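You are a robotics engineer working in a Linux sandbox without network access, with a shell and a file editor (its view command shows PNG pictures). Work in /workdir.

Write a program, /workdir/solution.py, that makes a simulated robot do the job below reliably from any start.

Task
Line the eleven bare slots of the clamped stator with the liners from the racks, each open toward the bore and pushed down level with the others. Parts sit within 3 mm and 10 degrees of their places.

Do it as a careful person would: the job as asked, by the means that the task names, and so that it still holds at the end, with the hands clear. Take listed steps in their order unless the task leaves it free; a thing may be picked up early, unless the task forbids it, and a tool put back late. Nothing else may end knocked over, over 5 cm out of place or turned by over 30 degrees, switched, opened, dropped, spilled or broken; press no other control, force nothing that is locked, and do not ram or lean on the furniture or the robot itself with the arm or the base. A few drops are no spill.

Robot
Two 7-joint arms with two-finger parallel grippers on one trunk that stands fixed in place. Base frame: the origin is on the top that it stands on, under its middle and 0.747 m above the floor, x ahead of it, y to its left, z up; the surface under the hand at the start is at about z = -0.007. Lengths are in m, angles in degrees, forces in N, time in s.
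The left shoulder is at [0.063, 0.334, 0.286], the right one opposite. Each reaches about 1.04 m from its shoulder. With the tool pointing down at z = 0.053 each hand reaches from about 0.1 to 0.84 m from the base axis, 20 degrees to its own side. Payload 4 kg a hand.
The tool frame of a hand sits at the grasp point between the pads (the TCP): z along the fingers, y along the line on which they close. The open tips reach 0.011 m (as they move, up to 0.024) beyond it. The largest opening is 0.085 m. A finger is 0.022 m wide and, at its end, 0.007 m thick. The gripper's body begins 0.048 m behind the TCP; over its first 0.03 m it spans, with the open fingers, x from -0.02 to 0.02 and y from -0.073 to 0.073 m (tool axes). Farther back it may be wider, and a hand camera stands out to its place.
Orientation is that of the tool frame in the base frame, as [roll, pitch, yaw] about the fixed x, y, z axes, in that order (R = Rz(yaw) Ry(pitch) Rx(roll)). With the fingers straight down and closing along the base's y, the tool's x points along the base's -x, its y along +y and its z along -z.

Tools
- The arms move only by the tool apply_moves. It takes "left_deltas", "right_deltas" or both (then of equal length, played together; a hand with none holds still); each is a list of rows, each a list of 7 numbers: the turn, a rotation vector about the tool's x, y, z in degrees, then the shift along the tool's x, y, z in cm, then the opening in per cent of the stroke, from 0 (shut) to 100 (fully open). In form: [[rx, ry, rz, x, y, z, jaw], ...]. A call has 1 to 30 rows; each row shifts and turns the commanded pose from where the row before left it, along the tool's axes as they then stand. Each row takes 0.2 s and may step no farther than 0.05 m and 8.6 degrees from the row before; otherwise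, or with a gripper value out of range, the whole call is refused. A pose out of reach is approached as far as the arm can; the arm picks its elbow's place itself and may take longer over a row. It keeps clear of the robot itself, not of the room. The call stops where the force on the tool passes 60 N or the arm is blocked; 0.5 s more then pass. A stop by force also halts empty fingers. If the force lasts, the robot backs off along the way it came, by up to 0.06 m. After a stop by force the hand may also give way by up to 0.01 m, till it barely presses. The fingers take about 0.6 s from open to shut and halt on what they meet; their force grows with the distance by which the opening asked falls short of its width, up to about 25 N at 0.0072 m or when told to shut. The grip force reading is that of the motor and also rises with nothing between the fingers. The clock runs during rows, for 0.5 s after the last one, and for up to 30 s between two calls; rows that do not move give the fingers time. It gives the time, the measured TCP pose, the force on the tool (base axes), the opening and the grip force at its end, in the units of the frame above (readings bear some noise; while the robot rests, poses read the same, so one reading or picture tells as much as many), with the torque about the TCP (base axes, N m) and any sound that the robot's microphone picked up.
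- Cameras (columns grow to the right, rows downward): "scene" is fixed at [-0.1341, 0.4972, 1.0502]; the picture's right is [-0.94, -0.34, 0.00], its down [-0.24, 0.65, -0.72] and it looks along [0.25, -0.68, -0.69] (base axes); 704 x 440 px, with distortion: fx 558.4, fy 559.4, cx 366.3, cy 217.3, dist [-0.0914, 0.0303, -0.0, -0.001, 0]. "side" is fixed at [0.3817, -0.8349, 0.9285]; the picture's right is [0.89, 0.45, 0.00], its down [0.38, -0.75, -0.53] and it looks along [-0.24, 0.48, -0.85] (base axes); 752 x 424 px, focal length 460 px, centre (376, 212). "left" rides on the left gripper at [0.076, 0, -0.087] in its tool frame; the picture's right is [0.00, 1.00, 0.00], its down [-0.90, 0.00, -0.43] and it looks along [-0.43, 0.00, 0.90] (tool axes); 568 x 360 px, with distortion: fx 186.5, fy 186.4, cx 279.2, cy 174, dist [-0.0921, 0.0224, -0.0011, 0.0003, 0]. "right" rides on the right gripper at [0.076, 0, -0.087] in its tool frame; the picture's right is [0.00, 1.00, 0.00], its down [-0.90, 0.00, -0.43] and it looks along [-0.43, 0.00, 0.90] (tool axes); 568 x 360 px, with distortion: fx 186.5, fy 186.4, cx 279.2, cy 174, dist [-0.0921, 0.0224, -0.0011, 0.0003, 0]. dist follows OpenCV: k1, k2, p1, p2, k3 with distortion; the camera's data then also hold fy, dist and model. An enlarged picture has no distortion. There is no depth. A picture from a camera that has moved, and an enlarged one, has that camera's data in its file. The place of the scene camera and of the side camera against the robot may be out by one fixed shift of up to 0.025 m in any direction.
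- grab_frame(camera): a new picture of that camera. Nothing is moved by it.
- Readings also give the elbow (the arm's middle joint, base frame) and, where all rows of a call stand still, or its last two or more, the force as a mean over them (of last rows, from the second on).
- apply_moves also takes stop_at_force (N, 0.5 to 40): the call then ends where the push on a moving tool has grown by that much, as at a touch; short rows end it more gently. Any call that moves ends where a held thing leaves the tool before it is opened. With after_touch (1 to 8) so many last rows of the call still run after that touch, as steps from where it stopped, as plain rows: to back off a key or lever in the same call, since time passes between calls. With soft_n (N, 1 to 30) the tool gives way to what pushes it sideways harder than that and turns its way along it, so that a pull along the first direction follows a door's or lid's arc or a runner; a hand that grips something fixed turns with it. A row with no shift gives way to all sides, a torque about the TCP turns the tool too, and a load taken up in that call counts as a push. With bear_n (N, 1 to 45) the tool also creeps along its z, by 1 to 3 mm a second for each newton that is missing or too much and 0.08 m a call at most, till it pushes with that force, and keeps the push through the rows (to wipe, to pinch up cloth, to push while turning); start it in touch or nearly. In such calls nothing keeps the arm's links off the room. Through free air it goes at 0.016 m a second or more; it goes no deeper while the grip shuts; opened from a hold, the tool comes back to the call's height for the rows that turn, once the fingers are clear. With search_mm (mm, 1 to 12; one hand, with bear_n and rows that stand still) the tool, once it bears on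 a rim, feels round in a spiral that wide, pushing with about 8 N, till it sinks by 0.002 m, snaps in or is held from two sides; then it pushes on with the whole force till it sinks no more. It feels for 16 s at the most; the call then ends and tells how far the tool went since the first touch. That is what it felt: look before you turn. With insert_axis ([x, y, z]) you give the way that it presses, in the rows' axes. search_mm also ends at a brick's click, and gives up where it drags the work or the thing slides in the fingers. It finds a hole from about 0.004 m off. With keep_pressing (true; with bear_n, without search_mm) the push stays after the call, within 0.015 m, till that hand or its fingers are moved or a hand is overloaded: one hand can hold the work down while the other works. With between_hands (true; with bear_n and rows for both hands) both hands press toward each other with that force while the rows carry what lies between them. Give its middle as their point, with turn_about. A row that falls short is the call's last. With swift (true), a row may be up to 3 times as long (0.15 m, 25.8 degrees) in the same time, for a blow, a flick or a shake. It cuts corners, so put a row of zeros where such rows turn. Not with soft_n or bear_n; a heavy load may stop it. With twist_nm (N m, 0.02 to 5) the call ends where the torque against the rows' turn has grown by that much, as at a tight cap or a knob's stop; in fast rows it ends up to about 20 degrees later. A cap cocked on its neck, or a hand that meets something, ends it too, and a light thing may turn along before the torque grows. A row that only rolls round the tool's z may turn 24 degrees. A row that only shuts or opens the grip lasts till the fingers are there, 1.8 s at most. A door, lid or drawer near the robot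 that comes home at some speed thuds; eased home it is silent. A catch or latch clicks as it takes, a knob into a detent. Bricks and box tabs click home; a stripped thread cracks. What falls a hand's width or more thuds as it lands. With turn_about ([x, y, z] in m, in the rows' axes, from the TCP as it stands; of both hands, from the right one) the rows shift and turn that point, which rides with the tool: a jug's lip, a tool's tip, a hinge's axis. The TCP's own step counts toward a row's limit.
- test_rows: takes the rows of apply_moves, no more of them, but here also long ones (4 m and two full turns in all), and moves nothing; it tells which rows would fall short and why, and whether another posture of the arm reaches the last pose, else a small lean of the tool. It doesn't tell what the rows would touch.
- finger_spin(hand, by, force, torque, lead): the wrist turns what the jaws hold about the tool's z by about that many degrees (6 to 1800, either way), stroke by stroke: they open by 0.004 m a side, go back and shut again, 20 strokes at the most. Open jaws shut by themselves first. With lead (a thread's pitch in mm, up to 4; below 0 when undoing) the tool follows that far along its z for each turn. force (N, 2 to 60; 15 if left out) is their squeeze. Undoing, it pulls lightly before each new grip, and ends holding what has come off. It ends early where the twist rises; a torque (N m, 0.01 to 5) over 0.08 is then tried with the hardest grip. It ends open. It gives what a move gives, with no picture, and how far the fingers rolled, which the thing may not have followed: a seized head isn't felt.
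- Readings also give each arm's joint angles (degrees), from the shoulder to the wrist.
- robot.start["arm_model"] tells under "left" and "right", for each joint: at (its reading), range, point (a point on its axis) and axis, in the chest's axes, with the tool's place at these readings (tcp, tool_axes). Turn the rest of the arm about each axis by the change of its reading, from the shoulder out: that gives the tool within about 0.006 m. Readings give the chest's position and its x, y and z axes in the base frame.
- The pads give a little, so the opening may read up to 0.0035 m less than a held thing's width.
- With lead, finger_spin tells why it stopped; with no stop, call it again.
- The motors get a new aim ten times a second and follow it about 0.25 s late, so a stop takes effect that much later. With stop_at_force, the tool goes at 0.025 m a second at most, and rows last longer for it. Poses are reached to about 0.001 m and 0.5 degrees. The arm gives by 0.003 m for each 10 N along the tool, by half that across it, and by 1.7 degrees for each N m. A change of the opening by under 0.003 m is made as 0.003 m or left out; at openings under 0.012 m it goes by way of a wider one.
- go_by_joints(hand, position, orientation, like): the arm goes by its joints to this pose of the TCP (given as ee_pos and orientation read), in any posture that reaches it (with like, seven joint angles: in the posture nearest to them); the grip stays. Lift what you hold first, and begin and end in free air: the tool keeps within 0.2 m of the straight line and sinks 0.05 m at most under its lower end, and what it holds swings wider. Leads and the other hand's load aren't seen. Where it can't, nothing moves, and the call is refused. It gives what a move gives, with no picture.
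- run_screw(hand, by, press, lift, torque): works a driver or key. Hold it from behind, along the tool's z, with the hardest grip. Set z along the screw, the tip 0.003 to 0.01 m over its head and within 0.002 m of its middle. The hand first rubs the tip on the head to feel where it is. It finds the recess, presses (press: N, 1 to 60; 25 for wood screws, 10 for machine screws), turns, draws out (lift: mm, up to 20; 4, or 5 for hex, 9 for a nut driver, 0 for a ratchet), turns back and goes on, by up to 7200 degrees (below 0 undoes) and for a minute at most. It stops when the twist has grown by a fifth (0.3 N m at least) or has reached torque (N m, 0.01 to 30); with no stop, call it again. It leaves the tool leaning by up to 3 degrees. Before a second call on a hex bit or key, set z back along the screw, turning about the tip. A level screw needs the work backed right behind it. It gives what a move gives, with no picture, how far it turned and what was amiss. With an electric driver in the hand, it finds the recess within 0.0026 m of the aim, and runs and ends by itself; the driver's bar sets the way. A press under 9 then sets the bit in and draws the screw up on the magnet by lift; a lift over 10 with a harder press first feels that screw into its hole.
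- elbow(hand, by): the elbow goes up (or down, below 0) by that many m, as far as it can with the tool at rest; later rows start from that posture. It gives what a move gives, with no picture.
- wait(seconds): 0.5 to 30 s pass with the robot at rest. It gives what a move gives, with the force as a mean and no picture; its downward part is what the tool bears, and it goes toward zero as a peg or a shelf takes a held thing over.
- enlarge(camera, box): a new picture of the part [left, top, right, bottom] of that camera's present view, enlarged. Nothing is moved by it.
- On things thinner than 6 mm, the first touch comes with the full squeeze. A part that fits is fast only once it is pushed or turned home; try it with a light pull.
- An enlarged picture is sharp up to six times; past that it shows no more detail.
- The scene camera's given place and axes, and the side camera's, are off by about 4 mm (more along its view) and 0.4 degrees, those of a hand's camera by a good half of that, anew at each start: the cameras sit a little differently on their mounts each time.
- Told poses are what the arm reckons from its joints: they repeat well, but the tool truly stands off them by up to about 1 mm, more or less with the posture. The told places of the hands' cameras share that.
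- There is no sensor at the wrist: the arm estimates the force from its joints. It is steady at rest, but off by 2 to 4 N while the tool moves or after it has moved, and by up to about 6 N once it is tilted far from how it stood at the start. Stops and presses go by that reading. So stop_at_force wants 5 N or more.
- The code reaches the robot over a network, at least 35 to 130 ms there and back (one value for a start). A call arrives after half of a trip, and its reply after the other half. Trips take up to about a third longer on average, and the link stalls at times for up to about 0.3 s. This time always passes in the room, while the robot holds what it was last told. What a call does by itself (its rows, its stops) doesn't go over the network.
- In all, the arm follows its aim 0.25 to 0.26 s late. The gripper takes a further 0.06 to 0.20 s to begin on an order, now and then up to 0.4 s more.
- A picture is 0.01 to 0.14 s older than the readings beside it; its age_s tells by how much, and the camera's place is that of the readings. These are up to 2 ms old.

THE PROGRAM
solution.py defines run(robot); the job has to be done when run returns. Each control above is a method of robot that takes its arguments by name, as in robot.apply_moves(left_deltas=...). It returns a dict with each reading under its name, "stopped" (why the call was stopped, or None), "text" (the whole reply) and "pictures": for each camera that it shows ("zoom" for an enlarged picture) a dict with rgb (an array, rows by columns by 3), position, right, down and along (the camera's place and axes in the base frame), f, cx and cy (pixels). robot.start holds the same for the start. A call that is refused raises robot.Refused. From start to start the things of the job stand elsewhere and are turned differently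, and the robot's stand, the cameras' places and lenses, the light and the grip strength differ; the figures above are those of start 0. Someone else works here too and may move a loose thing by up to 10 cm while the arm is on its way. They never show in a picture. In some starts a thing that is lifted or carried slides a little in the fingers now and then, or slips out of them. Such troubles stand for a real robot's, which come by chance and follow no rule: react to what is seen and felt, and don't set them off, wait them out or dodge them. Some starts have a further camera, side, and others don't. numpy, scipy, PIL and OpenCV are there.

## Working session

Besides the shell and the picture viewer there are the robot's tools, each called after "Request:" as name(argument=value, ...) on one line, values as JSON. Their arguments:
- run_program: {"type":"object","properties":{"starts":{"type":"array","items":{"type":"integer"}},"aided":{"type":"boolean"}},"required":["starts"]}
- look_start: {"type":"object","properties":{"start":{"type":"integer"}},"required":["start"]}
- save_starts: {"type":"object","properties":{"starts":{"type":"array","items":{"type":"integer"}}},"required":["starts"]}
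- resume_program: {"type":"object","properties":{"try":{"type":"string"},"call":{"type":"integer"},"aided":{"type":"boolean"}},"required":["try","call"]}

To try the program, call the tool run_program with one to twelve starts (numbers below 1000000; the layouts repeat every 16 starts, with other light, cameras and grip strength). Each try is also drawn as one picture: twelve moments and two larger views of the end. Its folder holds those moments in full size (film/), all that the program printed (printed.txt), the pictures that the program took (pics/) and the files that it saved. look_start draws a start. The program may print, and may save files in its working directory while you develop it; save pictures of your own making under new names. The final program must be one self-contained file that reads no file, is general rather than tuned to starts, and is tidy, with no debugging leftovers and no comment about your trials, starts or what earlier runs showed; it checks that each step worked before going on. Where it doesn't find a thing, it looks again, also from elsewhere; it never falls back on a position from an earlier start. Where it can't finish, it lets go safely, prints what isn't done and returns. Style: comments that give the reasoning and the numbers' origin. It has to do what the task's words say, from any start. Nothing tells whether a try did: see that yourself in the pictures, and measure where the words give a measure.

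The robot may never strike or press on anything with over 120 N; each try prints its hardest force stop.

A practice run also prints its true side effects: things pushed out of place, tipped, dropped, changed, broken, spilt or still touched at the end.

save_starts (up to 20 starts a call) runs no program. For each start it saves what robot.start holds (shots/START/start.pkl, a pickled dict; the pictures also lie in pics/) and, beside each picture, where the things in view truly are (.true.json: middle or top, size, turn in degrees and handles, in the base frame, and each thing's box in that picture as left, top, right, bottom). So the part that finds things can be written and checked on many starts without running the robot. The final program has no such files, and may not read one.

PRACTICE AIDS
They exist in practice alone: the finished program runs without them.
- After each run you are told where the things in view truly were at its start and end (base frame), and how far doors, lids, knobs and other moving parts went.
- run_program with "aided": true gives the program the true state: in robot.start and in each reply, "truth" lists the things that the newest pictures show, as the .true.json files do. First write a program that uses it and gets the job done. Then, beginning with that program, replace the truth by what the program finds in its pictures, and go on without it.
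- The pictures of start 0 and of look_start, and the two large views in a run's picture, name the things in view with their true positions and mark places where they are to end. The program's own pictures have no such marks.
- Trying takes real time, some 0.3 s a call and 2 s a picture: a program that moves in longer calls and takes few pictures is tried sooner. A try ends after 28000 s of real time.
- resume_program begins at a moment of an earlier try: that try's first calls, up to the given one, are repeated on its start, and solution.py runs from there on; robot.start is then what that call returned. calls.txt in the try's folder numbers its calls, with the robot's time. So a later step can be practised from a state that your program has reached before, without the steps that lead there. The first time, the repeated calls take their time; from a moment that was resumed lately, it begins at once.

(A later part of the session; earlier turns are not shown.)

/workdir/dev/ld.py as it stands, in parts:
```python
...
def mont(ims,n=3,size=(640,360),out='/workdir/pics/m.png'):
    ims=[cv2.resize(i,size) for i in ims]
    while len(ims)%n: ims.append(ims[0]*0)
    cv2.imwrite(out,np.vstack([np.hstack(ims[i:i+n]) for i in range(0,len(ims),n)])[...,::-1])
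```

Request:
run_program(starts=[112,113,114,115,116,117,118,119])

```text
start 112: the program ran to its end; ended at 522 s after 303 calls; force stops 0; side effects: none; picture: runs/034_start112/film.png
truly, at the start (base frame, m): short slot liner middle [0.25, -0.073, 0.044], turned -76.0 degrees; short slot liner middle [0.258, -0.104, 0.044], turned -76.0 degrees; short slot liner middle [0.265, -0.135, 0.044], turned -76.0 degrees; short slot liner middle [0.273, -0.166, 0.044], turned -76.0 degrees; short slot liner middle [0.28, -0.197, 0.044], turned -76.0 degrees; short slot liner middle [0.288, -0.228, 0.044], turned -76.0 degrees; short slot liner middle [0.223, -0.589, 0.044], turned -87.0 degrees; short slot liner middle [0.225, -0.621, 0.044], turned -87.0 degrees; short slot liner middle [0.226, -0.653, 0.044], turned -87.0 degrees; short slot liner middle [0.228, -0.685, 0.044], turned -87.0 degrees; short slot liner middle [0.23, -0.717, 0.044], turned -87.0 degrees; short liner rack middle [0.226, -0.653, 0.013], turned -87.0 degrees; yellow capacitor middle [0.351, 0.168, 0.036], turned -96.0 degrees; long brass nut middle [0.401, 0.163, 0.016], turned -96.0 degrees; long liner rack middle [0.269, -0.151, 0.013], turned -76.0 degrees
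truly, at the end (base frame, m): short slot liner middle [0.239, -0.377, 0.048], turned -20.0 degrees; short slot liner middle [0.252, -0.385, 0.048], turned -36.0 degrees; short slot liner middle [0.262, -0.395, 0.048], turned -52.0 degrees; short slot liner middle [0.276, -0.437, 0.048], turned -96.0 degrees; short slot liner middle [0.271, -0.407, 0.048], turned -65.0 degrees; short slot liner middle [0.274, -0.422, 0.048], turned -83.0 degrees; short slot liner middle [0.272, -0.451, 0.048], turned -111.0 degrees; short slot liner middle [0.264, -0.464, 0.048], turned -129.0 degrees; short slot liner middle [0.254, -0.475, 0.048], turned -145.0 degrees; short slot liner middle [0.226, -0.488, 0.048], turned -171.0 degrees; short slot liner middle [0.241, -0.483, 0.048], turned -156.0 degrees; lining leaflet middle [0.483, -0.384, 0.131], turned -96.0 degrees
All slots are lined.

start 113: the program ran to its end; ended at 499 s after 306 calls; force stops 0; side effects: none; picture: runs/034_start113/film.png
truly, at the start (base frame, m): short slot liner middle [0.218, 0.177, 0.037], turned -77.0 degrees; short slot liner middle [0.226, 0.146, 0.037], turned -77.0 degrees; short slot liner middle [0.233, 0.115, 0.037], turned -77.0 degrees; short slot liner middle [0.241, 0.083, 0.037], turned -77.0 degrees; short slot liner middle [0.248, 0.052, 0.037], turned -77.0 degrees; short slot liner middle [0.255, 0.021, 0.037], turned -77.0 degrees; short slot liner middle [0.28, -0.374, 0.037], turned -104.0 degrees; short slot liner middle [0.272, -0.405, 0.037], turned -104.0 degrees; short slot liner middle [0.264, -0.436, 0.037], turned -104.0 degrees; short slot liner middle [0.256, -0.467, 0.037], turned -104.0 degrees; short slot liner middle [0.248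, -0.498, 0.037], turned -104.0 degrees; lining leaflet middle [0.508, -0.119, 0.124], turned -82.0 degrees; short liner rack middle [0.264, -0.436, 0.006], turned -104.0 degrees; long liner rack middle [0.237, 0.099, 0.006], turned -77.0 degrees
truly, at the end (base frame, m): short slot liner middle [0.259, -0.087, 0.041], turned -21.0 degrees; short slot liner middle [0.272, -0.094, 0.041], turned -36.0 degrees; short slot liner middle [0.283, -0.105, 0.041], turned -52.0 degrees; short slot liner middle [0.291, -0.118, 0.041], turned -65.0 degrees; short slot liner middle [0.296, -0.132, 0.041], turned -81.0 degrees; short slot liner middle [0.247, -0.198, 0.041], turned -171.0 degrees; short slot liner middle [0.295, -0.147, 0.041], turned -96.0 degrees; short slot liner middle [0.292, -0.162, 0.041], turned -110.0 degrees; short slot liner middle [0.285, -0.175, 0.041], turned -126.0 degrees; short slot liner middle [0.275, -0.186, 0.041], turned -141.0 degrees; short slot liner middle [0.262, -0.193, 0.041], turned -158.0 degrees; yellow capacitor middle [0.368, 0.459, 0.029], turned -96.0 degrees
All slots are lined.

start 114: the program ran to its end; ended at 516 s after 303 calls; force stops 0; side effects: none; picture: runs/034_start114/film.png
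truly, at the start (base frame, m): short slot liner middle [0.234, 0.197, 0.038], turned -100.0 degrees; short slot liner middle [0.229, 0.166, 0.038], turned -100.0 degrees; short slot liner middle [0.223, 0.134, 0.038], turned -100.0 degrees; short slot liner middle [0.218, 0.103, 0.038], turned -100.0 degrees; short slot liner middle [0.212, 0.071, 0.038], turned -100.0 degrees; short slot liner middle [0.207, 0.04, 0.038], turned -100.0 degrees; short slot liner middle [0.231, -0.384, 0.038], turned -88.0 degrees; short slot liner middle [0.232, -0.416, 0.038], turned -88.0 degrees; short slot liner middle [0.234, -0.448, 0.038], turned -88.0 degrees; short slot liner middle [0.235, -0.48, 0.038], turned -88.0 degrees; short slot liner middle [0.236, -0.512, 0.038], turned -88.0 degrees; lining leaflet middle [0.515, -0.244, 0.125], turned -88.0 degrees; short liner rack middle [0.234, -0.448, 0.007], turned -88.0 degrees; long liner rack middle [0.22, 0.119, 0.007], turned -100.0 degrees
truly, at the end (base frame, m): short slot liner middle [0.274, -0.091, 0.042], turned -17.0 degrees; short slot liner middle [0.288, -0.097, 0.042], turned -33.0 degrees; short slot liner middle [0.3, -0.107, 0.042], turned -47.0 degrees; short slot liner middle [0.309, -0.118, 0.042], turned -60.0 degrees; short slot liner middle [0.314, -0.133, 0.042], turned -76.0 degrees; short slot liner middle [0.316, -0.148, 0.042], turned -91.0 degrees; short slot liner middle [0.314, -0.163, 0.042], turned -106.0 degrees; short slot liner middle [0.307, -0.176, 0.042], turned -120.0 degrees; short slot liner middle [0.298, -0.187, 0.042], turned -136.0 degrees; short slot liner middle [0.286, -0.197, 0.042], turned -153.0 degrees; short slot liner middle [0.272, -0.202, 0.042], turned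 -167.0 degrees
All slots are lined.

start 115: the program ran to its end; ended at 522 s after 298 calls; force stops 0; side effects: none; picture: runs/034_start115/film.png
truly, at the start (base frame, m): short slot liner middle [0.241, -0.018, 0.04], turned -55.0 degrees; short slot liner middle [0.259, -0.044, 0.04], turned -55.0 degrees; short slot liner middle [0.278, -0.071, 0.04], turned -55.0 degrees; short slot liner middle [0.296, -0.097, 0.04], turned -55.0 degrees; short slot liner middle [0.315, -0.123, 0.04], turned -55.0 degrees; short slot liner middle [0.333, -0.149, 0.04], turned -55.0 degrees; short slot liner middle [0.29, -0.546, 0.04], turned -65.0 degrees; short slot liner middle [0.304, -0.575, 0.04], turned -65.0 degrees; short slot liner middle [0.317, -0.604, 0.04], turned -65.0 degrees; short slot liner middle [0.33, -0.633, 0.04], turned -65.0 degrees; short slot liner middle [0.344, -0.662, 0.04], turned -65.0 degrees; lining leaflet middle [0.529, -0.285, 0.126], turned -93.0 degrees; long liner rack middle [0.287, -0.084, 0.009], turned -55.0 degrees; short liner rack middle [0.317, -0.604, 0.009], turned -65.0 degrees
truly, at the end (base frame, m): short slot liner middle [0.3, -0.299, 0.044], turned -18.0 degrees; short slot liner middle [0.315, -0.305, 0.044], turned -30.0 degrees; short slot liner middle [0.326, -0.314, 0.044], turned -45.0 degrees; short slot liner middle [0.335, -0.326, 0.044], turned -61.0 degrees; short slot liner middle [0.34, -0.34, 0.044], turned -76.0 degrees; short slot liner middle [0.343, -0.355, 0.044], turned -93.0 degrees; short slot liner middle [0.34, -0.37, 0.044], turned -105.0 degrees; short slot liner middle [0.335, -0.384, 0.044], turned -120.0 degrees; short slot liner middle [0.326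, -0.395, 0.044], turned -134.0 degrees; short slot liner middle [0.3, -0.41, 0.044], turned -163.0 degrees; short slot liner middle [0.314, -0.405, 0.044], turned -150.0 degrees; lining leaflet middle [0.529, -0.285, 0.126], turned -93.0 degrees
All slots are lined.

start 116: the program ran to its end; ended at 531 s after 307 calls; force stops 0; side effects: none; picture: runs/034_start116/film.png
truly, at the start (base frame, m): short slot liner middle [0.265, 0.315, 0.045], turned -97.0 degrees; short slot liner middle [0.261, 0.283, 0.045], turned -97.0 degrees; short slot liner middle [0.257, 0.251, 0.045], turned -97.0 degrees; short slot liner middle [0.253, 0.22, 0.045], turned -97.0 degrees; short slot liner middle [0.249, 0.188, 0.045], turned -97.0 degrees; short slot liner middle [0.244, 0.156, 0.045], turned -97.0 degrees; short slot liner middle [0.251, -0.264, 0.045], turned -120.0 degrees; short slot liner middle [0.235, -0.292, 0.045], turned -120.0 degrees; short slot liner middle [0.219, -0.319, 0.045], turned -120.0 degrees; short slot liner middle [0.203, -0.347, 0.045], turned -120.0 degrees; short slot liner middle [0.187, -0.374, 0.045], turned -120.0 degrees; lining leaflet middle [0.477, -0.215, 0.132], turned -96.0 degrees; long liner rack middle [0.255, 0.235, 0.014], turned -97.0 degrees; short liner rack middle [0.219, -0.319, 0.014], turned -120.0 degrees
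truly, at the end (base frame, m): short slot liner middle [0.237, -0.008, 0.049], turned -22.0 degrees; short slot liner middle [0.25, -0.015, 0.049], turned -37.0 degrees; short slot liner middle [0.261, -0.026, 0.049], turned -50.0 degrees; short slot liner middle [0.268, -0.039, 0.049], turned -66.0 degrees; short slot liner middle [0.272, -0.053, 0.049], turned -82.0 degrees; short slot liner middle [0.273, -0.069, 0.049], turned -96.0 degrees; short slot liner middle [0.269, -0.083, 0.049], turned -112.0 degrees; short slot liner middle [0.251, -0.106, 0.049], turned -142.0 degrees; short slot liner middle [0.238, -0.114, 0.049], turned -157.0 degrees; short slot liner middle [0.224, -0.118, 0.049], turned -170.0 degrees; short slot liner middle [0.262, -0.096, 0.049], turned -126.0 degrees; short liner rack middle [0.219, -0.319, 0.014], turned -120.0 degrees; lining leaflet middle [0.477, -0.215, 0.132], turned -96.0 degrees
All slots are lined.

start 117: the program ran to its end; ended at 505 s after 298 calls; force stops 0; side effects: none; picture: runs/034_start117/film.png
truly, at the start (base frame, m): short slot liner middle [0.28, 0.009, 0.042], turned -60.0 degrees; short slot liner middle [0.297, -0.019, 0.042], turned -60.0 degrees; short slot liner middle [0.313, -0.047, 0.042], turned -60.0 degrees; short slot liner middle [0.329, -0.074, 0.042], turned -60.0 degrees; short slot liner middle [0.345, -0.102, 0.042], turned -60.0 degrees; short slot liner middle [0.362, -0.129, 0.042], turned -60.0 degrees; short slot liner middle [0.275, -0.582, 0.042], turned -69.0 degrees; short slot liner middle [0.286, -0.612, 0.042], turned -69.0 degrees; short slot liner middle [0.298, -0.642, 0.042], turned -69.0 degrees; short slot liner middle [0.309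, -0.672, 0.042], turned -69.0 degrees; short slot liner middle [0.321, -0.702, 0.042], turned -69.0 degrees; short liner rack middle [0.298, -0.642, 0.011], turned -69.0 degrees; lining leaflet middle [0.594, -0.194, 0.128], turned -73.0 degrees; long liner rack middle [0.321, -0.06, 0.011], turned -60.0 degrees
truly, at the end (base frame, m): short slot liner middle [0.348, -0.284, 0.046], turned -6.0 degrees; short slot liner middle [0.362, -0.288, 0.046], turned -25.0 degrees; short slot liner middle [0.375, -0.297, 0.046], turned -39.0 degrees; short slot liner middle [0.385, -0.308, 0.046], turned -54.0 degrees; short slot liner middle [0.392, -0.321, 0.046], turned -71.0 degrees; short slot liner middle [0.396, -0.335, 0.046], turned -84.0 degrees; short slot liner middle [0.396, -0.35, 0.046], turned -100.0 degrees; short slot liner middle [0.391, -0.365, 0.046], turned -117.0 degrees; short slot liner middle [0.383, -0.378, 0.046], turned -128.0 degrees; short slot liner middle [0.372, -0.388, 0.046], turned -144.0 degrees; short slot liner middle [0.359, -0.395, 0.046], turned -160.0 degrees
All slots are lined.

start 118: the program ran to its end; ended at 494 s after 304 calls; force stops 0; side effects: none; picture: runs/034_start118/film.png
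truly, at the start (base frame, m): short slot liner middle [0.231, 0.446, 0.037], turned -87.0 degrees; short slot liner middle [0.232, 0.414, 0.037], turned -87.0 degrees; short slot liner middle [0.234, 0.382, 0.037], turned -87.0 degrees; short slot liner middle [0.235, 0.35, 0.037], turned -87.0 degrees; short slot liner middle [0.237, 0.318, 0.037], turned -87.0 degrees; short slot liner middle [0.238, 0.287, 0.037], turned -87.0 degrees; short slot liner middle [0.28, -0.09, 0.037], turned -112.0 degrees; short slot liner middle [0.268, -0.119, 0.037], turned -112.0 degrees; short slot liner middle [0.256, -0.149, 0.037], turned -112.0 degrees; short slot liner middle [0.244, -0.179, 0.037], turned -112.0 degrees; short slot liner middle [0.231, -0.208, 0.037], turned -112.0 degrees; lining leaflet middle [0.463, 0.18, 0.123], turned -78.0 degrees; long liner rack middle [0.234, 0.366, 0.006], turned -87.0 degrees; short liner rack middle [0.256, -0.149, 0.006], turned -112.0 degrees; long brass nut middle [0.326, 0.742, 0.009], turned -90.0 degrees; yellow capacitor middle [0.276, 0.742, 0.029], turned -90.0 degrees
truly, at the end (base frame, m): short slot liner middle [0.258, 0.161, 0.041], turned -60.0 degrees; short slot liner middle [0.263, 0.147, 0.041], turned -75.0 degrees; short slot liner middle [0.264, 0.132, 0.041], turned -91.0 degrees; short slot liner middle [0.248, 0.173, 0.041], turned -46.0 degrees; short slot liner middle [0.222, 0.188, 0.041], turned -16.0 degrees; short slot liner middle [0.236, 0.182, 0.041], turned -30.0 degrees; short slot liner middle [0.263, 0.117, 0.041], turned -105.0 degrees; short slot liner middle [0.257, 0.103, 0.041], turned -122.0 degrees; short slot liner middle [0.247, 0.092, 0.041], turned -136.0 degrees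; short slot liner middle [0.236, 0.083, 0.041], turned -150.0 degrees; short slot liner middle [0.222, 0.077, 0.041], turned -163.0 degrees; lining leaflet middle [0.463, 0.18, 0.123], turned -78.0 degrees
All slots are lined.

start 119: the program ran to its end; ended at 482 s after 293 calls; force stops 0; side effects: none; picture: runs/034_start119/film.png
truly, at the start (base frame, m): short slot liner middle [0.515, 0.412, 0.046], turned -137.0 degrees; short slot liner middle [0.492, 0.39, 0.046], turned -137.0 degrees; short slot liner middle [0.468, 0.367, 0.046], turned -137.0 degrees; short slot liner middle [0.445, 0.345, 0.046], turned -137.0 degrees; short slot liner middle [0.422, 0.323, 0.046], turned -137.0 degrees; short slot liner middle [0.399, 0.301, 0.046], turned -137.0 degrees; short slot liner middle [0.193, -0.073, 0.046], turned -158.0 degrees; short slot liner middle [0.164, -0.085, 0.046], turned -158.0 degrees; short slot liner middle [0.134, -0.097, 0.046], turned -158.0 degrees; short slot liner middle [0.104, -0.108, 0.046], turned -158.0 degrees; short slot liner middle [0.075, -0.12, 0.046], turned -158.0 degrees; lining leaflet middle [0.495, 0.035, 0.132], turned -127.0 degrees; long liner rack middle [0.457, 0.356, 0.015], turned -137.0 degrees; short liner rack middle [0.134, -0.097, 0.015], turned -158.0 degrees; red fibre washer middle [0.688, 0.59, 0.017], turned -131.0 degrees; yellow capacitor middle [0.725, 0.557, 0.038], turned -131.0 degrees
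truly, at the end (base frame, m): short slot liner middle [0.327, 0.169, 0.05], turned -56.0 degrees; short slot liner middle [0.333, 0.156, 0.05], turned -69.0 degrees; short slot liner middle [0.336, 0.141, 0.05], turned -85.0 degrees; short slot liner middle [0.336, 0.126, 0.05], turned -100.0 degrees; short slot liner middle [0.331, 0.112, 0.05], turned -114.0 degrees; short slot liner middle [0.322, 0.099, 0.05], turned -132.0 degrees; short slot liner middle [0.311, 0.089, 0.05], turned -145.0 degrees; short slot liner middle [0.298, 0.082, 0.05], turned -162.0 degrees; short slot liner middle [0.283, 0.079, 0.05], turned -175.0 degrees; short slot liner middle [0.269, 0.081, 0.05], turned 171.0 degrees; short slot liner middle [0.254, 0.084, 0.05], turned 154.0 degrees; lining leaflet middle [0.495, 0.035, 0.132], turned -127.0 degrees
All slots are lined.
```

```bash
cd /workdir; cp solution.py dev/good_034.py
```

```text
(no output)
```

View /workdir/runs/034_start119/film.png

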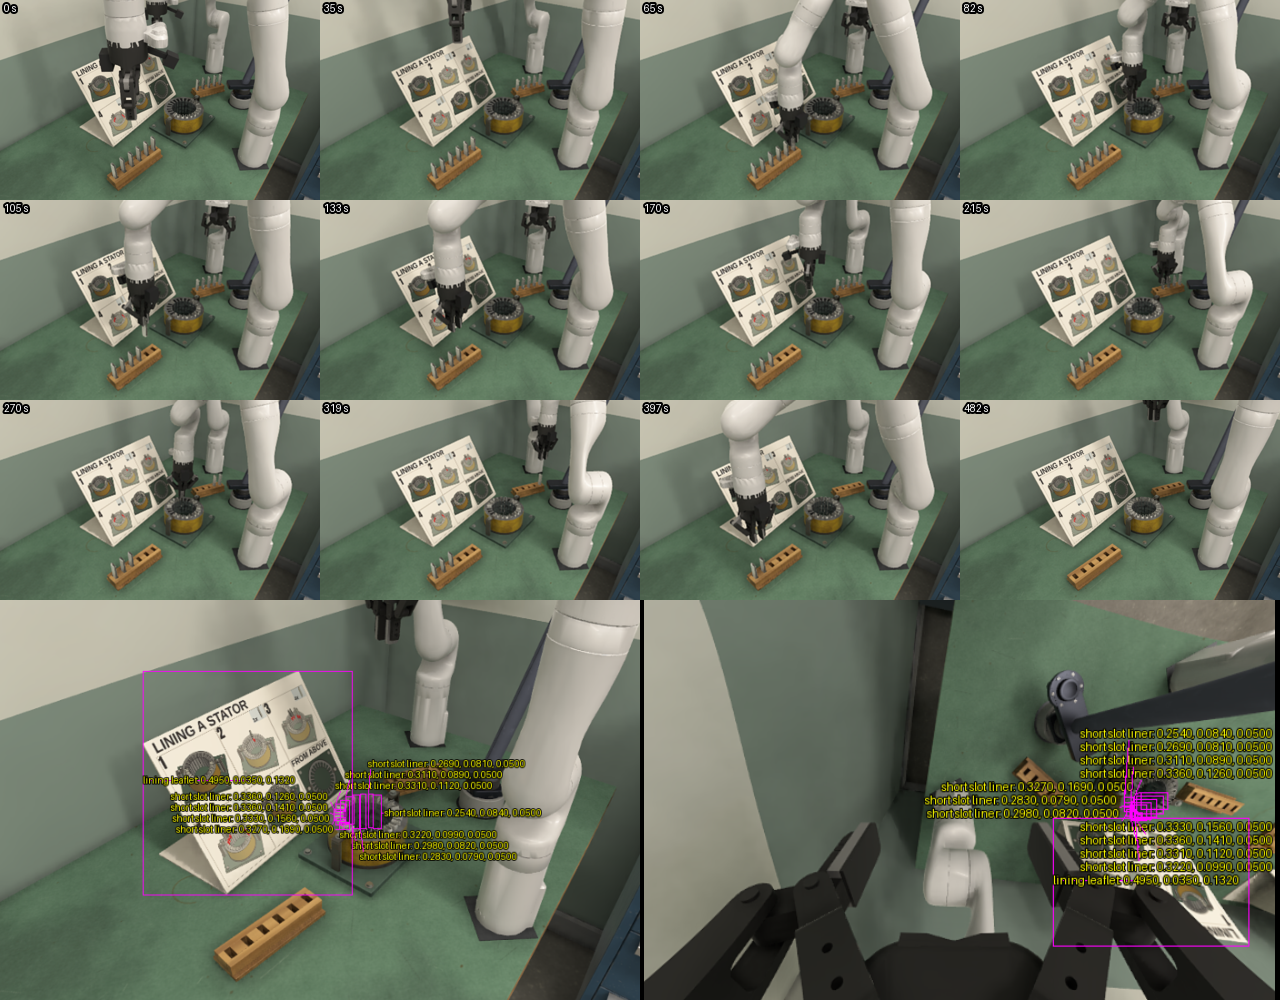

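Request:
run_program(starts=[5128,17769,33338,48011,64012,80029,96046,112063])

```text
start 5128: the program ran to its end; ended at 504 s after 312 calls; force stops 0; side effects: none; picture: runs/035_start5128/film.png
truly, at the start (base frame, m): short slot liner middle [0.227, 0.089, 0.038], turned -76.0 degrees; short slot liner middle [0.235, 0.058, 0.038], turned -76.0 degrees; short slot liner middle [0.243, 0.027, 0.038], turned -76.0 degrees; short slot liner middle [0.25, -0.004, 0.038], turned -76.0 degrees; short slot liner middle [0.258, -0.035, 0.038], turned -76.0 degrees; short slot liner middle [0.266, -0.066, 0.038], turned -76.0 degrees; short slot liner middle [0.253, -0.477, 0.038], turned -127.0 degrees; short slot liner middle [0.234, -0.503, 0.038], turned -127.0 degrees; short slot liner middle [0.214, -0.528, 0.038], turned -127.0 degrees; short slot liner middle [0.195, -0.554, 0.038], turned -127.0 degrees; short slot liner middle [0.176, -0.579, 0.038], turned -127.0 degrees; lining leaflet middle [0.516, -0.351, 0.124], turned -96.0 degrees; short liner rack middle [0.214, -0.528, 0.007], turned -127.0 degrees; long liner rack middle [0.247, 0.012, 0.007], turned -76.0 degrees
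truly, at the end (base frame, m): short slot liner middle [0.251, -0.204, 0.042], turned -20.0 degrees; short slot liner middle [0.264, -0.211, 0.042], turned -36.0 degrees; short slot liner middle [0.275, -0.222, 0.042], turned -49.0 degrees; short slot liner middle [0.283, -0.235, 0.042], turned -65.0 degrees; short slot liner middle [0.255, -0.311, 0.042], turned -154.0 degrees; short slot liner middle [0.241, -0.315, 0.042], turned -170.0 degrees; short slot liner middle [0.288, -0.264, 0.042], turned -96.0 degrees; short slot liner middle [0.285, -0.278, 0.042], turned -110.0 degrees; short slot liner middle [0.278, -0.292, 0.042], turned -125.0 degrees; short slot liner middle [0.268, -0.303, 0.042], turned -140.0 degrees; short slot liner middle [0.288, -0.249, 0.042], turned -80.0 degrees; long liner rack middle [0.247, 0.012, 0.007], turned -76.0 degrees
All slots are lined.

start 17769: the program ran to its end; ended at 738 s after 382 calls; force stops 0; side effects: none; picture: runs/035_start17769/film.png
truly, at the start (base frame, m): short slot liner middle [0.496, 0.265, 0.038], turned -156.0 degrees; short slot liner middle [0.466, 0.252, 0.038], turned -156.0 degrees; short slot liner middle [0.437, 0.239, 0.038], turned -156.0 degrees; short slot liner middle [0.408, 0.226, 0.038], turned -156.0 degrees; short slot liner middle [0.379, 0.213, 0.038], turned -156.0 degrees; short slot liner middle [0.35, 0.2, 0.038], turned -156.0 degrees; short slot liner middle [0.084, -0.061, 0.038], turned -130.0 degrees; short slot liner middle [0.063, -0.086, 0.038], turned -130.0 degrees; short slot liner middle [0.043, -0.11, 0.038], turned -130.0 degrees; short slot liner middle [0.022, -0.134, 0.038], turned -130.0 degrees; short slot liner middle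 [0.001, -0.159, 0.038], turned -130.0 degrees; lining leaflet middle [0.5, 0.015, 0.125], turned -145.0 degrees; long liner rack middle [0.423, 0.233, 0.007], turned -156.0 degrees; yellow capacitor middle [0.72, 0.465, 0.03], turned -136.0 degrees; red fibre washer middle [0.685, 0.501, 0.01], turned -136.0 degrees; short liner rack middle [0.043, -0.11, 0.007], turned -130.0 degrees
truly, at the end (base frame, m): short slot liner middle [0.293, 0.101, 0.042], turned -75.0 degrees; short slot liner middle [0.294, 0.086, 0.042], turned -92.0 degrees; short slot liner middle [0.208, 0.038, 0.042], turned 148.0 degrees; short slot liner middle [0.293, 0.071, 0.042], turned -106.0 degrees; short slot liner middle [0.286, 0.058, 0.042], turned -120.0 degrees; short slot liner middle [0.277, 0.046, 0.042], turned -136.0 degrees; short slot liner middle [0.251, 0.031, 0.042], turned -166.0 degrees; short slot liner middle [0.236, 0.029, 0.042], turned 179.0 degrees; short slot liner middle [0.265, 0.036, 0.042], turned -151.0 degrees; short slot liner middle [0.221, 0.032, 0.042], turned 163.0 degrees; short slot liner middle [0.287, 0.115, 0.042], turned 121.0 degrees
Setback: a liner slipped out of the fingers.
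All slots are lined.

start 33338: the program ran to its end; ended at 515 s after 317 calls; force stops 0; side effects: none; picture: runs/035_start33338/film.png
truly, at the start (base frame, m): short slot liner middle [0.279, 0.206, 0.038], turned -102.0 degrees; short slot liner middle [0.272, 0.175, 0.038], turned -102.0 degrees; short slot liner middle [0.266, 0.144, 0.038], turned -102.0 degrees; short slot liner middle [0.26, 0.112, 0.038], turned -102.0 degrees; short slot liner middle [0.253, 0.081, 0.038], turned -102.0 degrees; short slot liner middle [0.247, 0.05, 0.038], turned -102.0 degrees; short slot liner middle [0.245, -0.329, 0.038], turned -107.0 degrees; short slot liner middle [0.235, -0.36, 0.038], turned -107.0 degrees; short slot liner middle [0.226, -0.39, 0.038], turned -107.0 degrees; short slot liner middle [0.217, -0.421, 0.038], turned -107.0 degrees; short slot liner middle [0.207, -0.452, 0.038], turned -107.0 degrees; lining leaflet middle [0.492, -0.058, 0.125], turned -94.0 degrees; short liner rack middle [0.226, -0.39, 0.007], turned -107.0 degrees; long liner rack middle [0.263, 0.128, 0.007], turned -102.0 degrees
truly, at the end (base frame, m): short slot liner middle [0.286, -0.051, 0.042], turned -19.0 degrees; short slot liner middle [0.298, -0.057, 0.042], turned -35.0 degrees; short slot liner middle [0.31, -0.068, 0.042], turned -49.0 degrees; short slot liner middle [0.318, -0.08, 0.042], turned -63.0 degrees; short slot liner middle [0.323, -0.094, 0.042], turned -80.0 degrees; short slot liner middle [0.323, -0.11, 0.042], turned -95.0 degrees; short slot liner middle [0.277, -0.162, 0.042], turned -169.0 degrees; short slot liner middle [0.314, -0.137, 0.042], turned -125.0 degrees; short slot liner middle [0.303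, -0.148, 0.042], turned -139.0 degrees; short slot liner middle [0.291, -0.157, 0.042], turned -153.0 degrees; short slot liner middle [0.321, -0.124, 0.042], turned -110.0 degrees; yellow capacitor middle [0.379, 0.498, 0.03], turned -95.0 degrees; lining leaflet middle [0.492, -0.058, 0.125], turned -94.0 degrees; white spinner nut middle [0.383, 0.548, 0.014], turned -95.0 degrees; black spacer middle [0.334, 0.552, 0.014], turned -95.0 degrees; red fibre washer middle [0.33, 0.502, 0.01], turned -95.0 degrees
All slots are lined.

start 48011: the program ran to its end; ended at 518 s after 300 calls; force stops 0; side effects: none; picture: runs/035_start48011/film.png
truly, at the start (base frame, m): short slot liner middle [0.038, 0.112, 0.046], turned -30.0 degrees; short slot liner middle [0.066, 0.096, 0.046], turned -30.0 degrees; short slot liner middle [0.094, 0.08, 0.046], turned -30.0 degrees; short slot liner middle [0.121, 0.064, 0.046], turned -30.0 degrees; short slot liner middle [0.149, 0.048, 0.046], turned -30.0 degrees; short slot liner middle [0.177, 0.032, 0.046], turned -30.0 degrees; short slot liner middle [0.392, -0.277, 0.046], turned -59.0 degrees; short slot liner middle [0.409, -0.304, 0.046], turned -59.0 degrees; short slot liner middle [0.425, -0.332, 0.046], turned -59.0 degrees; short slot liner middle [0.442, -0.359, 0.046], turned -59.0 degrees; short slot liner middle [0.458, -0.387, 0.046], turned -59.0 degrees; lining leaflet middle [0.476, 0.027, 0.133], turned -31.0 degrees; short liner rack middle [0.425, -0.332, 0.015], turned -59.0 degrees
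truly, at the end (base frame, m): short slot liner middle [0.237, -0.112, 0.05], turned 33.0 degrees; short slot liner middle [0.25, -0.105, 0.05], turned 18.0 degrees; short slot liner middle [0.265, -0.102, 0.05], turned 3.0 degrees; short slot liner middle [0.279, -0.104, 0.05], turned -12.0 degrees; short slot liner middle [0.294, -0.108, 0.05], turned -27.0 degrees; short slot liner middle [0.306, -0.117, 0.05], turned -41.0 degrees; short slot liner middle [0.316, -0.129, 0.05], turned -57.0 degrees; short slot liner middle [0.322, -0.142, 0.05], turned -73.0 degrees; short slot liner middle [0.325, -0.157, 0.05], turned -88.0 degrees; short slot liner middle [0.324, -0.172, 0.05], turned -101.0 degrees; short slot liner middle [0.318, -0.186, 0.05], turned -117.0 degrees; lining leaflet middle [0.476, 0.027, 0.133], turned -31.0 degrees
All slots are lined.

start 64012: the program ran to its end; ended at 518 s after 307 calls; force stops 0; side effects: none; picture: runs/035_start64012/film.png
truly, at the start (base frame, m): short slot liner middle [0.226, 0.222, 0.042], turned -86.0 degrees; short slot liner middle [0.228, 0.19, 0.042], turned -86.0 degrees; short slot liner middle [0.23, 0.158, 0.042], turned -86.0 degrees; short slot liner middle [0.232, 0.126, 0.042], turned -86.0 degrees; short slot liner middle [0.234, 0.094, 0.042], turned -86.0 degrees; short slot liner middle [0.236, 0.062, 0.042], turned -86.0 degrees; short slot liner middle [0.269, -0.294, 0.042], turned -77.0 degrees; short slot liner middle [0.276, -0.325, 0.042], turned -77.0 degrees; short slot liner middle [0.283, -0.356, 0.042], turned -77.0 degrees; short slot liner middle [0.291, -0.387, 0.042], turned -77.0 degrees; short slot liner middle [0.298, -0.419, 0.042],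 turned -77.0 degrees; short liner rack middle [0.283, -0.356, 0.011], turned -77.0 degrees; lining leaflet middle [0.511, -0.149, 0.128], turned -76.0 degrees; long liner rack middle [0.231, 0.142, 0.011], turned -86.0 degrees
truly, at the end (base frame, m): short slot liner middle [0.282, -0.033, 0.046], turned -13.0 degrees; short slot liner middle [0.296, -0.039, 0.046], turned -28.0 degrees; short slot liner middle [0.308, -0.047, 0.046], turned -43.0 degrees; short slot liner middle [0.318, -0.058, 0.046], turned -58.0 degrees; short slot liner middle [0.324, -0.073, 0.046], turned -73.0 degrees; short slot liner middle [0.327, -0.087, 0.046], turned -88.0 degrees; short slot liner middle [0.325, -0.102, 0.046], turned -105.0 degrees; short slot liner middle [0.286, -0.144, 0.046], turned -163.0 degrees; short slot liner middle [0.319, -0.117, 0.046], turned -118.0 degrees; short slot liner middle [0.311, -0.128, 0.046], turned -133.0 degrees; short slot liner middle [0.299, -0.137, 0.046], turned -148.0 degrees; yellow capacitor middle [0.314, 0.523, 0.034], turned -88.0 degrees; lining leaflet middle [0.511, -0.149, 0.128], turned -76.0 degrees; red fibre washer middle [0.264, 0.521, 0.014], turned -88.0 degrees
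All slots are lined.

start 80029: the program ran to its end; ended at 496 s after 297 calls; force stops 0; side effects: none; picture: runs/035_start80029/film.png
truly, at the start (base frame, m): short slot liner middle [0.288, -0.014, 0.041], turned -79.0 degrees; short slot liner middle [0.295, -0.046, 0.041], turned -79.0 degrees; short slot liner middle [0.301, -0.077, 0.041], turned -79.0 degrees; short slot liner middle [0.307, -0.108, 0.041], turned -79.0 degrees; short slot liner middle [0.314, -0.14, 0.041], turned -79.0 degrees; short slot liner middle [0.32, -0.171, 0.041], turned -79.0 degrees; short slot liner middle [0.276, -0.58, 0.041], turned -68.0 degrees; short slot liner middle [0.288, -0.61, 0.041], turned -68.0 degrees; short slot liner middle [0.301, -0.639, 0.041], turned -68.0 degrees; short slot liner middle [0.313, -0.669, 0.041], turned -68.0 degrees; short slot liner middle [0.325, -0.699, 0.041], turned -68.0 degrees; short liner rack middle [0.301, -0.639, 0.01], turned -68.0 degrees; long liner rack middle [0.304, -0.093, 0.01], turned -79.0 degrees; lining leaflet middle [0.536, -0.363, 0.127], turned -84.0 degrees
truly, at the end (base frame, m): short slot liner middle [0.31, -0.334, 0.045], turned -15.0 degrees; short slot liner middle [0.324, -0.34, 0.045], turned -30.0 degrees; short slot liner middle [0.336, -0.35, 0.045], turned -45.0 degrees; short slot liner middle [0.345, -0.361, 0.045], turned -59.0 degrees; short slot liner middle [0.351, -0.375, 0.045], turned -75.0 degrees; short slot liner middle [0.352, -0.39, 0.045], turned -91.0 degrees; short slot liner middle [0.351, -0.405, 0.045], turned -102.0 degrees; short slot liner middle [0.345, -0.419, 0.045], turned -120.0 degrees; short slot liner middle [0.336, -0.431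, 0.045], turned -136.0 degrees; short slot liner middle [0.31, -0.446, 0.045], turned -165.0 degrees; short slot liner middle [0.324, -0.44, 0.045], turned -148.0 degrees; yellow capacitor middle [0.361, 0.22, 0.033], turned -90.0 degrees; lining leaflet middle [0.536, -0.363, 0.127], turned -84.0 degrees; black spacer middle [0.311, 0.27, 0.017], turned -90.0 degrees; red fibre washer middle [0.311, 0.22, 0.013], turned -90.0 degrees; ball bearing middle [0.311, 0.32, 0.016], turned -90.0 degrees
All slots are lined.

start 96046: the program ran to its end; ended at 527 s after 301 calls; force stops 0; side effects: none; picture: runs/035_start96046/film.png
truly, at the start (base frame, m): short slot liner middle [0.226, -0.032, 0.039], turned -56.0 degrees; short slot liner middle [0.244, -0.058, 0.039], turned -56.0 degrees; short slot liner middle [0.262, -0.085, 0.039], turned -56.0 degrees; short slot liner middle [0.28, -0.111, 0.039], turned -56.0 degrees; short slot liner middle [0.298, -0.138, 0.039], turned -56.0 degrees; short slot liner middle [0.316, -0.164, 0.039], turned -56.0 degrees; short slot liner middle [0.227, -0.603, 0.039], turned -74.0 degrees; short slot liner middle [0.236, -0.634, 0.039], turned -74.0 degrees; short slot liner middle [0.245, -0.665, 0.039], turned -74.0 degrees; short slot liner middle [0.253, -0.696, 0.039], turned -74.0 degrees; short slot liner middle [0.262, -0.726, 0.039], turned -74.0 degrees; short liner rack middle [0.245, -0.665, 0.008], turned -74.0 degrees; lining leaflet middle [0.491, -0.324, 0.125], turned -97.0 degrees; long liner rack middle [0.271, -0.098, 0.008], turned -56.0 degrees
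truly, at the end (base frame, m): short slot liner middle [0.285, -0.313, 0.043], turned -19.0 degrees; short slot liner middle [0.298, -0.32, 0.043], turned -34.0 degrees; short slot liner middle [0.309, -0.33, 0.043], turned -49.0 degrees; short slot liner middle [0.317, -0.342, 0.043], turned -64.0 degrees; short slot liner middle [0.323, -0.357, 0.043], turned -79.0 degrees; short slot liner middle [0.323, -0.372, 0.043], turned -94.0 degrees; short slot liner middle [0.32, -0.387, 0.043], turned -106.0 degrees; short slot liner middle [0.313, -0.4, 0.043], turned -124.0 degrees; short slot liner middle [0.303, -0.411, 0.043], turned -141.0 degrees; short slot liner middle [0.29, -0.42, 0.043], turned -154.0 degrees; short slot liner middle [0.277, -0.424, 0.043], turned -170.0 degrees; lining leaflet middle [0.491, -0.324, 0.125], turned -97.0 degrees
All slots are lined.

start 112063: the program ran to its end; ended at 499 s after 302 calls; force stops 0; side effects: none; picture: runs/035_start112063/film.png
truly, at the start (base frame, m): short slot liner middle [0.258, 0.184, 0.043], turned -119.0 degrees; short slot liner middle [0.242, 0.156, 0.043], turned -119.0 degrees; short slot liner middle [0.227, 0.128, 0.043], turned -119.0 degrees; short slot liner middle [0.211, 0.1, 0.043], turned -119.0 degrees; short slot liner middle [0.195, 0.072, 0.043], turned -119.0 degrees; short slot liner middle [0.179, 0.044, 0.043], turned -119.0 degrees; short slot liner middle [0.386, -0.315, 0.043], turned -103.0 degrees; short slot liner middle [0.378, -0.346, 0.043], turned -103.0 degrees; short slot liner middle [0.371, -0.377, 0.043], turned -103.0 degrees; short slot liner middle [0.363, -0.409, 0.043], turned -103.0 degrees; short slot liner middle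 [0.356, -0.44, 0.043], turned -103.0 degrees; lining leaflet middle [0.54, -0.12, 0.13], turned -85.0 degrees; short liner rack middle [0.371, -0.377, 0.012], turned -103.0 degrees
truly, at the end (base frame, m): short slot liner middle [0.317, -0.107, 0.047], turned -27.0 degrees; short slot liner middle [0.33, -0.115, 0.047], turned -40.0 degrees; short slot liner middle [0.303, -0.102, 0.047], turned -12.0 degrees; short slot liner middle [0.339, -0.127, 0.047], turned -57.0 degrees; short slot liner middle [0.346, -0.14, 0.047], turned -74.0 degrees; short slot liner middle [0.348, -0.155, 0.047], turned -88.0 degrees; short slot liner middle [0.348, -0.17, 0.047], turned -102.0 degrees; short slot liner middle [0.342, -0.184, 0.047], turned -116.0 degrees; short slot liner middle [0.334, -0.196, 0.047], turned -132.0 degrees; short slot liner middle [0.322, -0.207, 0.047], turned -147.0 degrees; short slot liner middle [0.308, -0.213, 0.047], turned -162.0 degrees; lining leaflet middle [0.54, -0.12, 0.13], turned -85.0 degrees; yellow capacitor middle [0.325, 0.454, 0.035], turned -87.0 degrees
All slots are lined.
```

```bash
cd /workdir/runs/035_start17769; ls pics/*.png | tail -42 | xargs -n1 basename | tr '\n' ' '; cd /workdir/dev; python - <<'E'
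from ld import *
F=sorted(glob.glob('/workdir/runs/035_start17769/pics/*zoom*.png'))
ims=[cv2.imread(f)[...,::-1].copy() for f in F]
for im,f in zip(ims,F): cv2.putText(im,f.split('/')[-1][:3],(5,50),0,2,(255,255,0),4)
print(len(ims))
mont(ims,10,(190,120))
E
```

```text
214_zoom.png 221_zoom.png 223_zoom.png 244_zoom.png 255_zoom.png 258_zoom.png 263_zoom.png 267_zoom.png 272_zoom.png 273_zoom.png 275_zoom.png 276_zoom.png 278_zoom.png 279_zoom.png 281_zoom.png 282_zoom.png 285_zoom.png 286_zoom.png 288_zoom.png 289_zoom.png 291_zoom.png 293_zoom.png 298_zoom.png 300_zoom.png 302_zoom.png 305_zoom.png 307_zoom.png 310_zoom.png 327_zoom.png 330_zoom.png 336_zoom.png 338_zoom.png 354_zoom.png 361_zoom.png 363_zoom.png 381_zoom.png 388_zoom.png 390_zoom.png 406_zoom.png 413_zoom.png 416_zoom.png 430_zoom.png 73
```

View /workdir/pics/m.png

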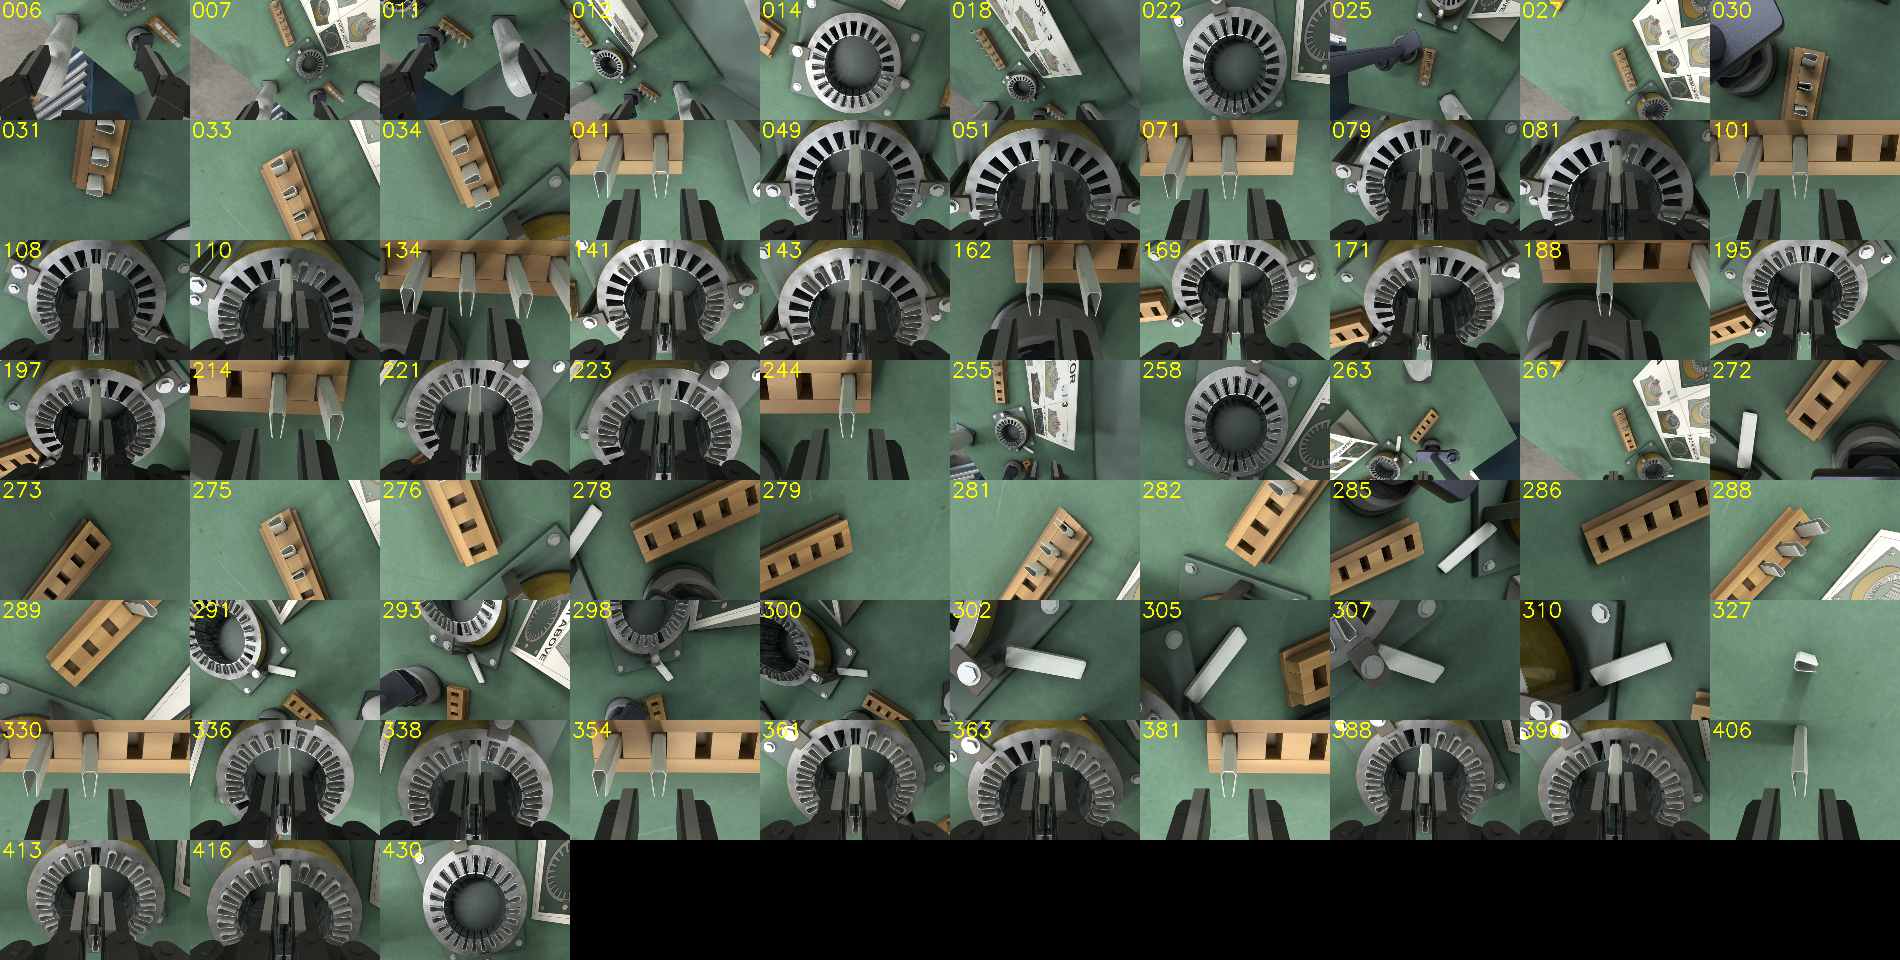

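```bash
cd /workdir/dev; python - <<'E'
from ld import *
P='/workdir/runs/035_start17769/pics/%03d_zoom.png'
g=lambda n:cv2.imread(P%n)[...,::-1].copy()
mont([g(430),g(302),g(381)[40:260,110:460],g(406)[40:260,110:460]],2,(900,566))
E
```

```text
(no output)
```

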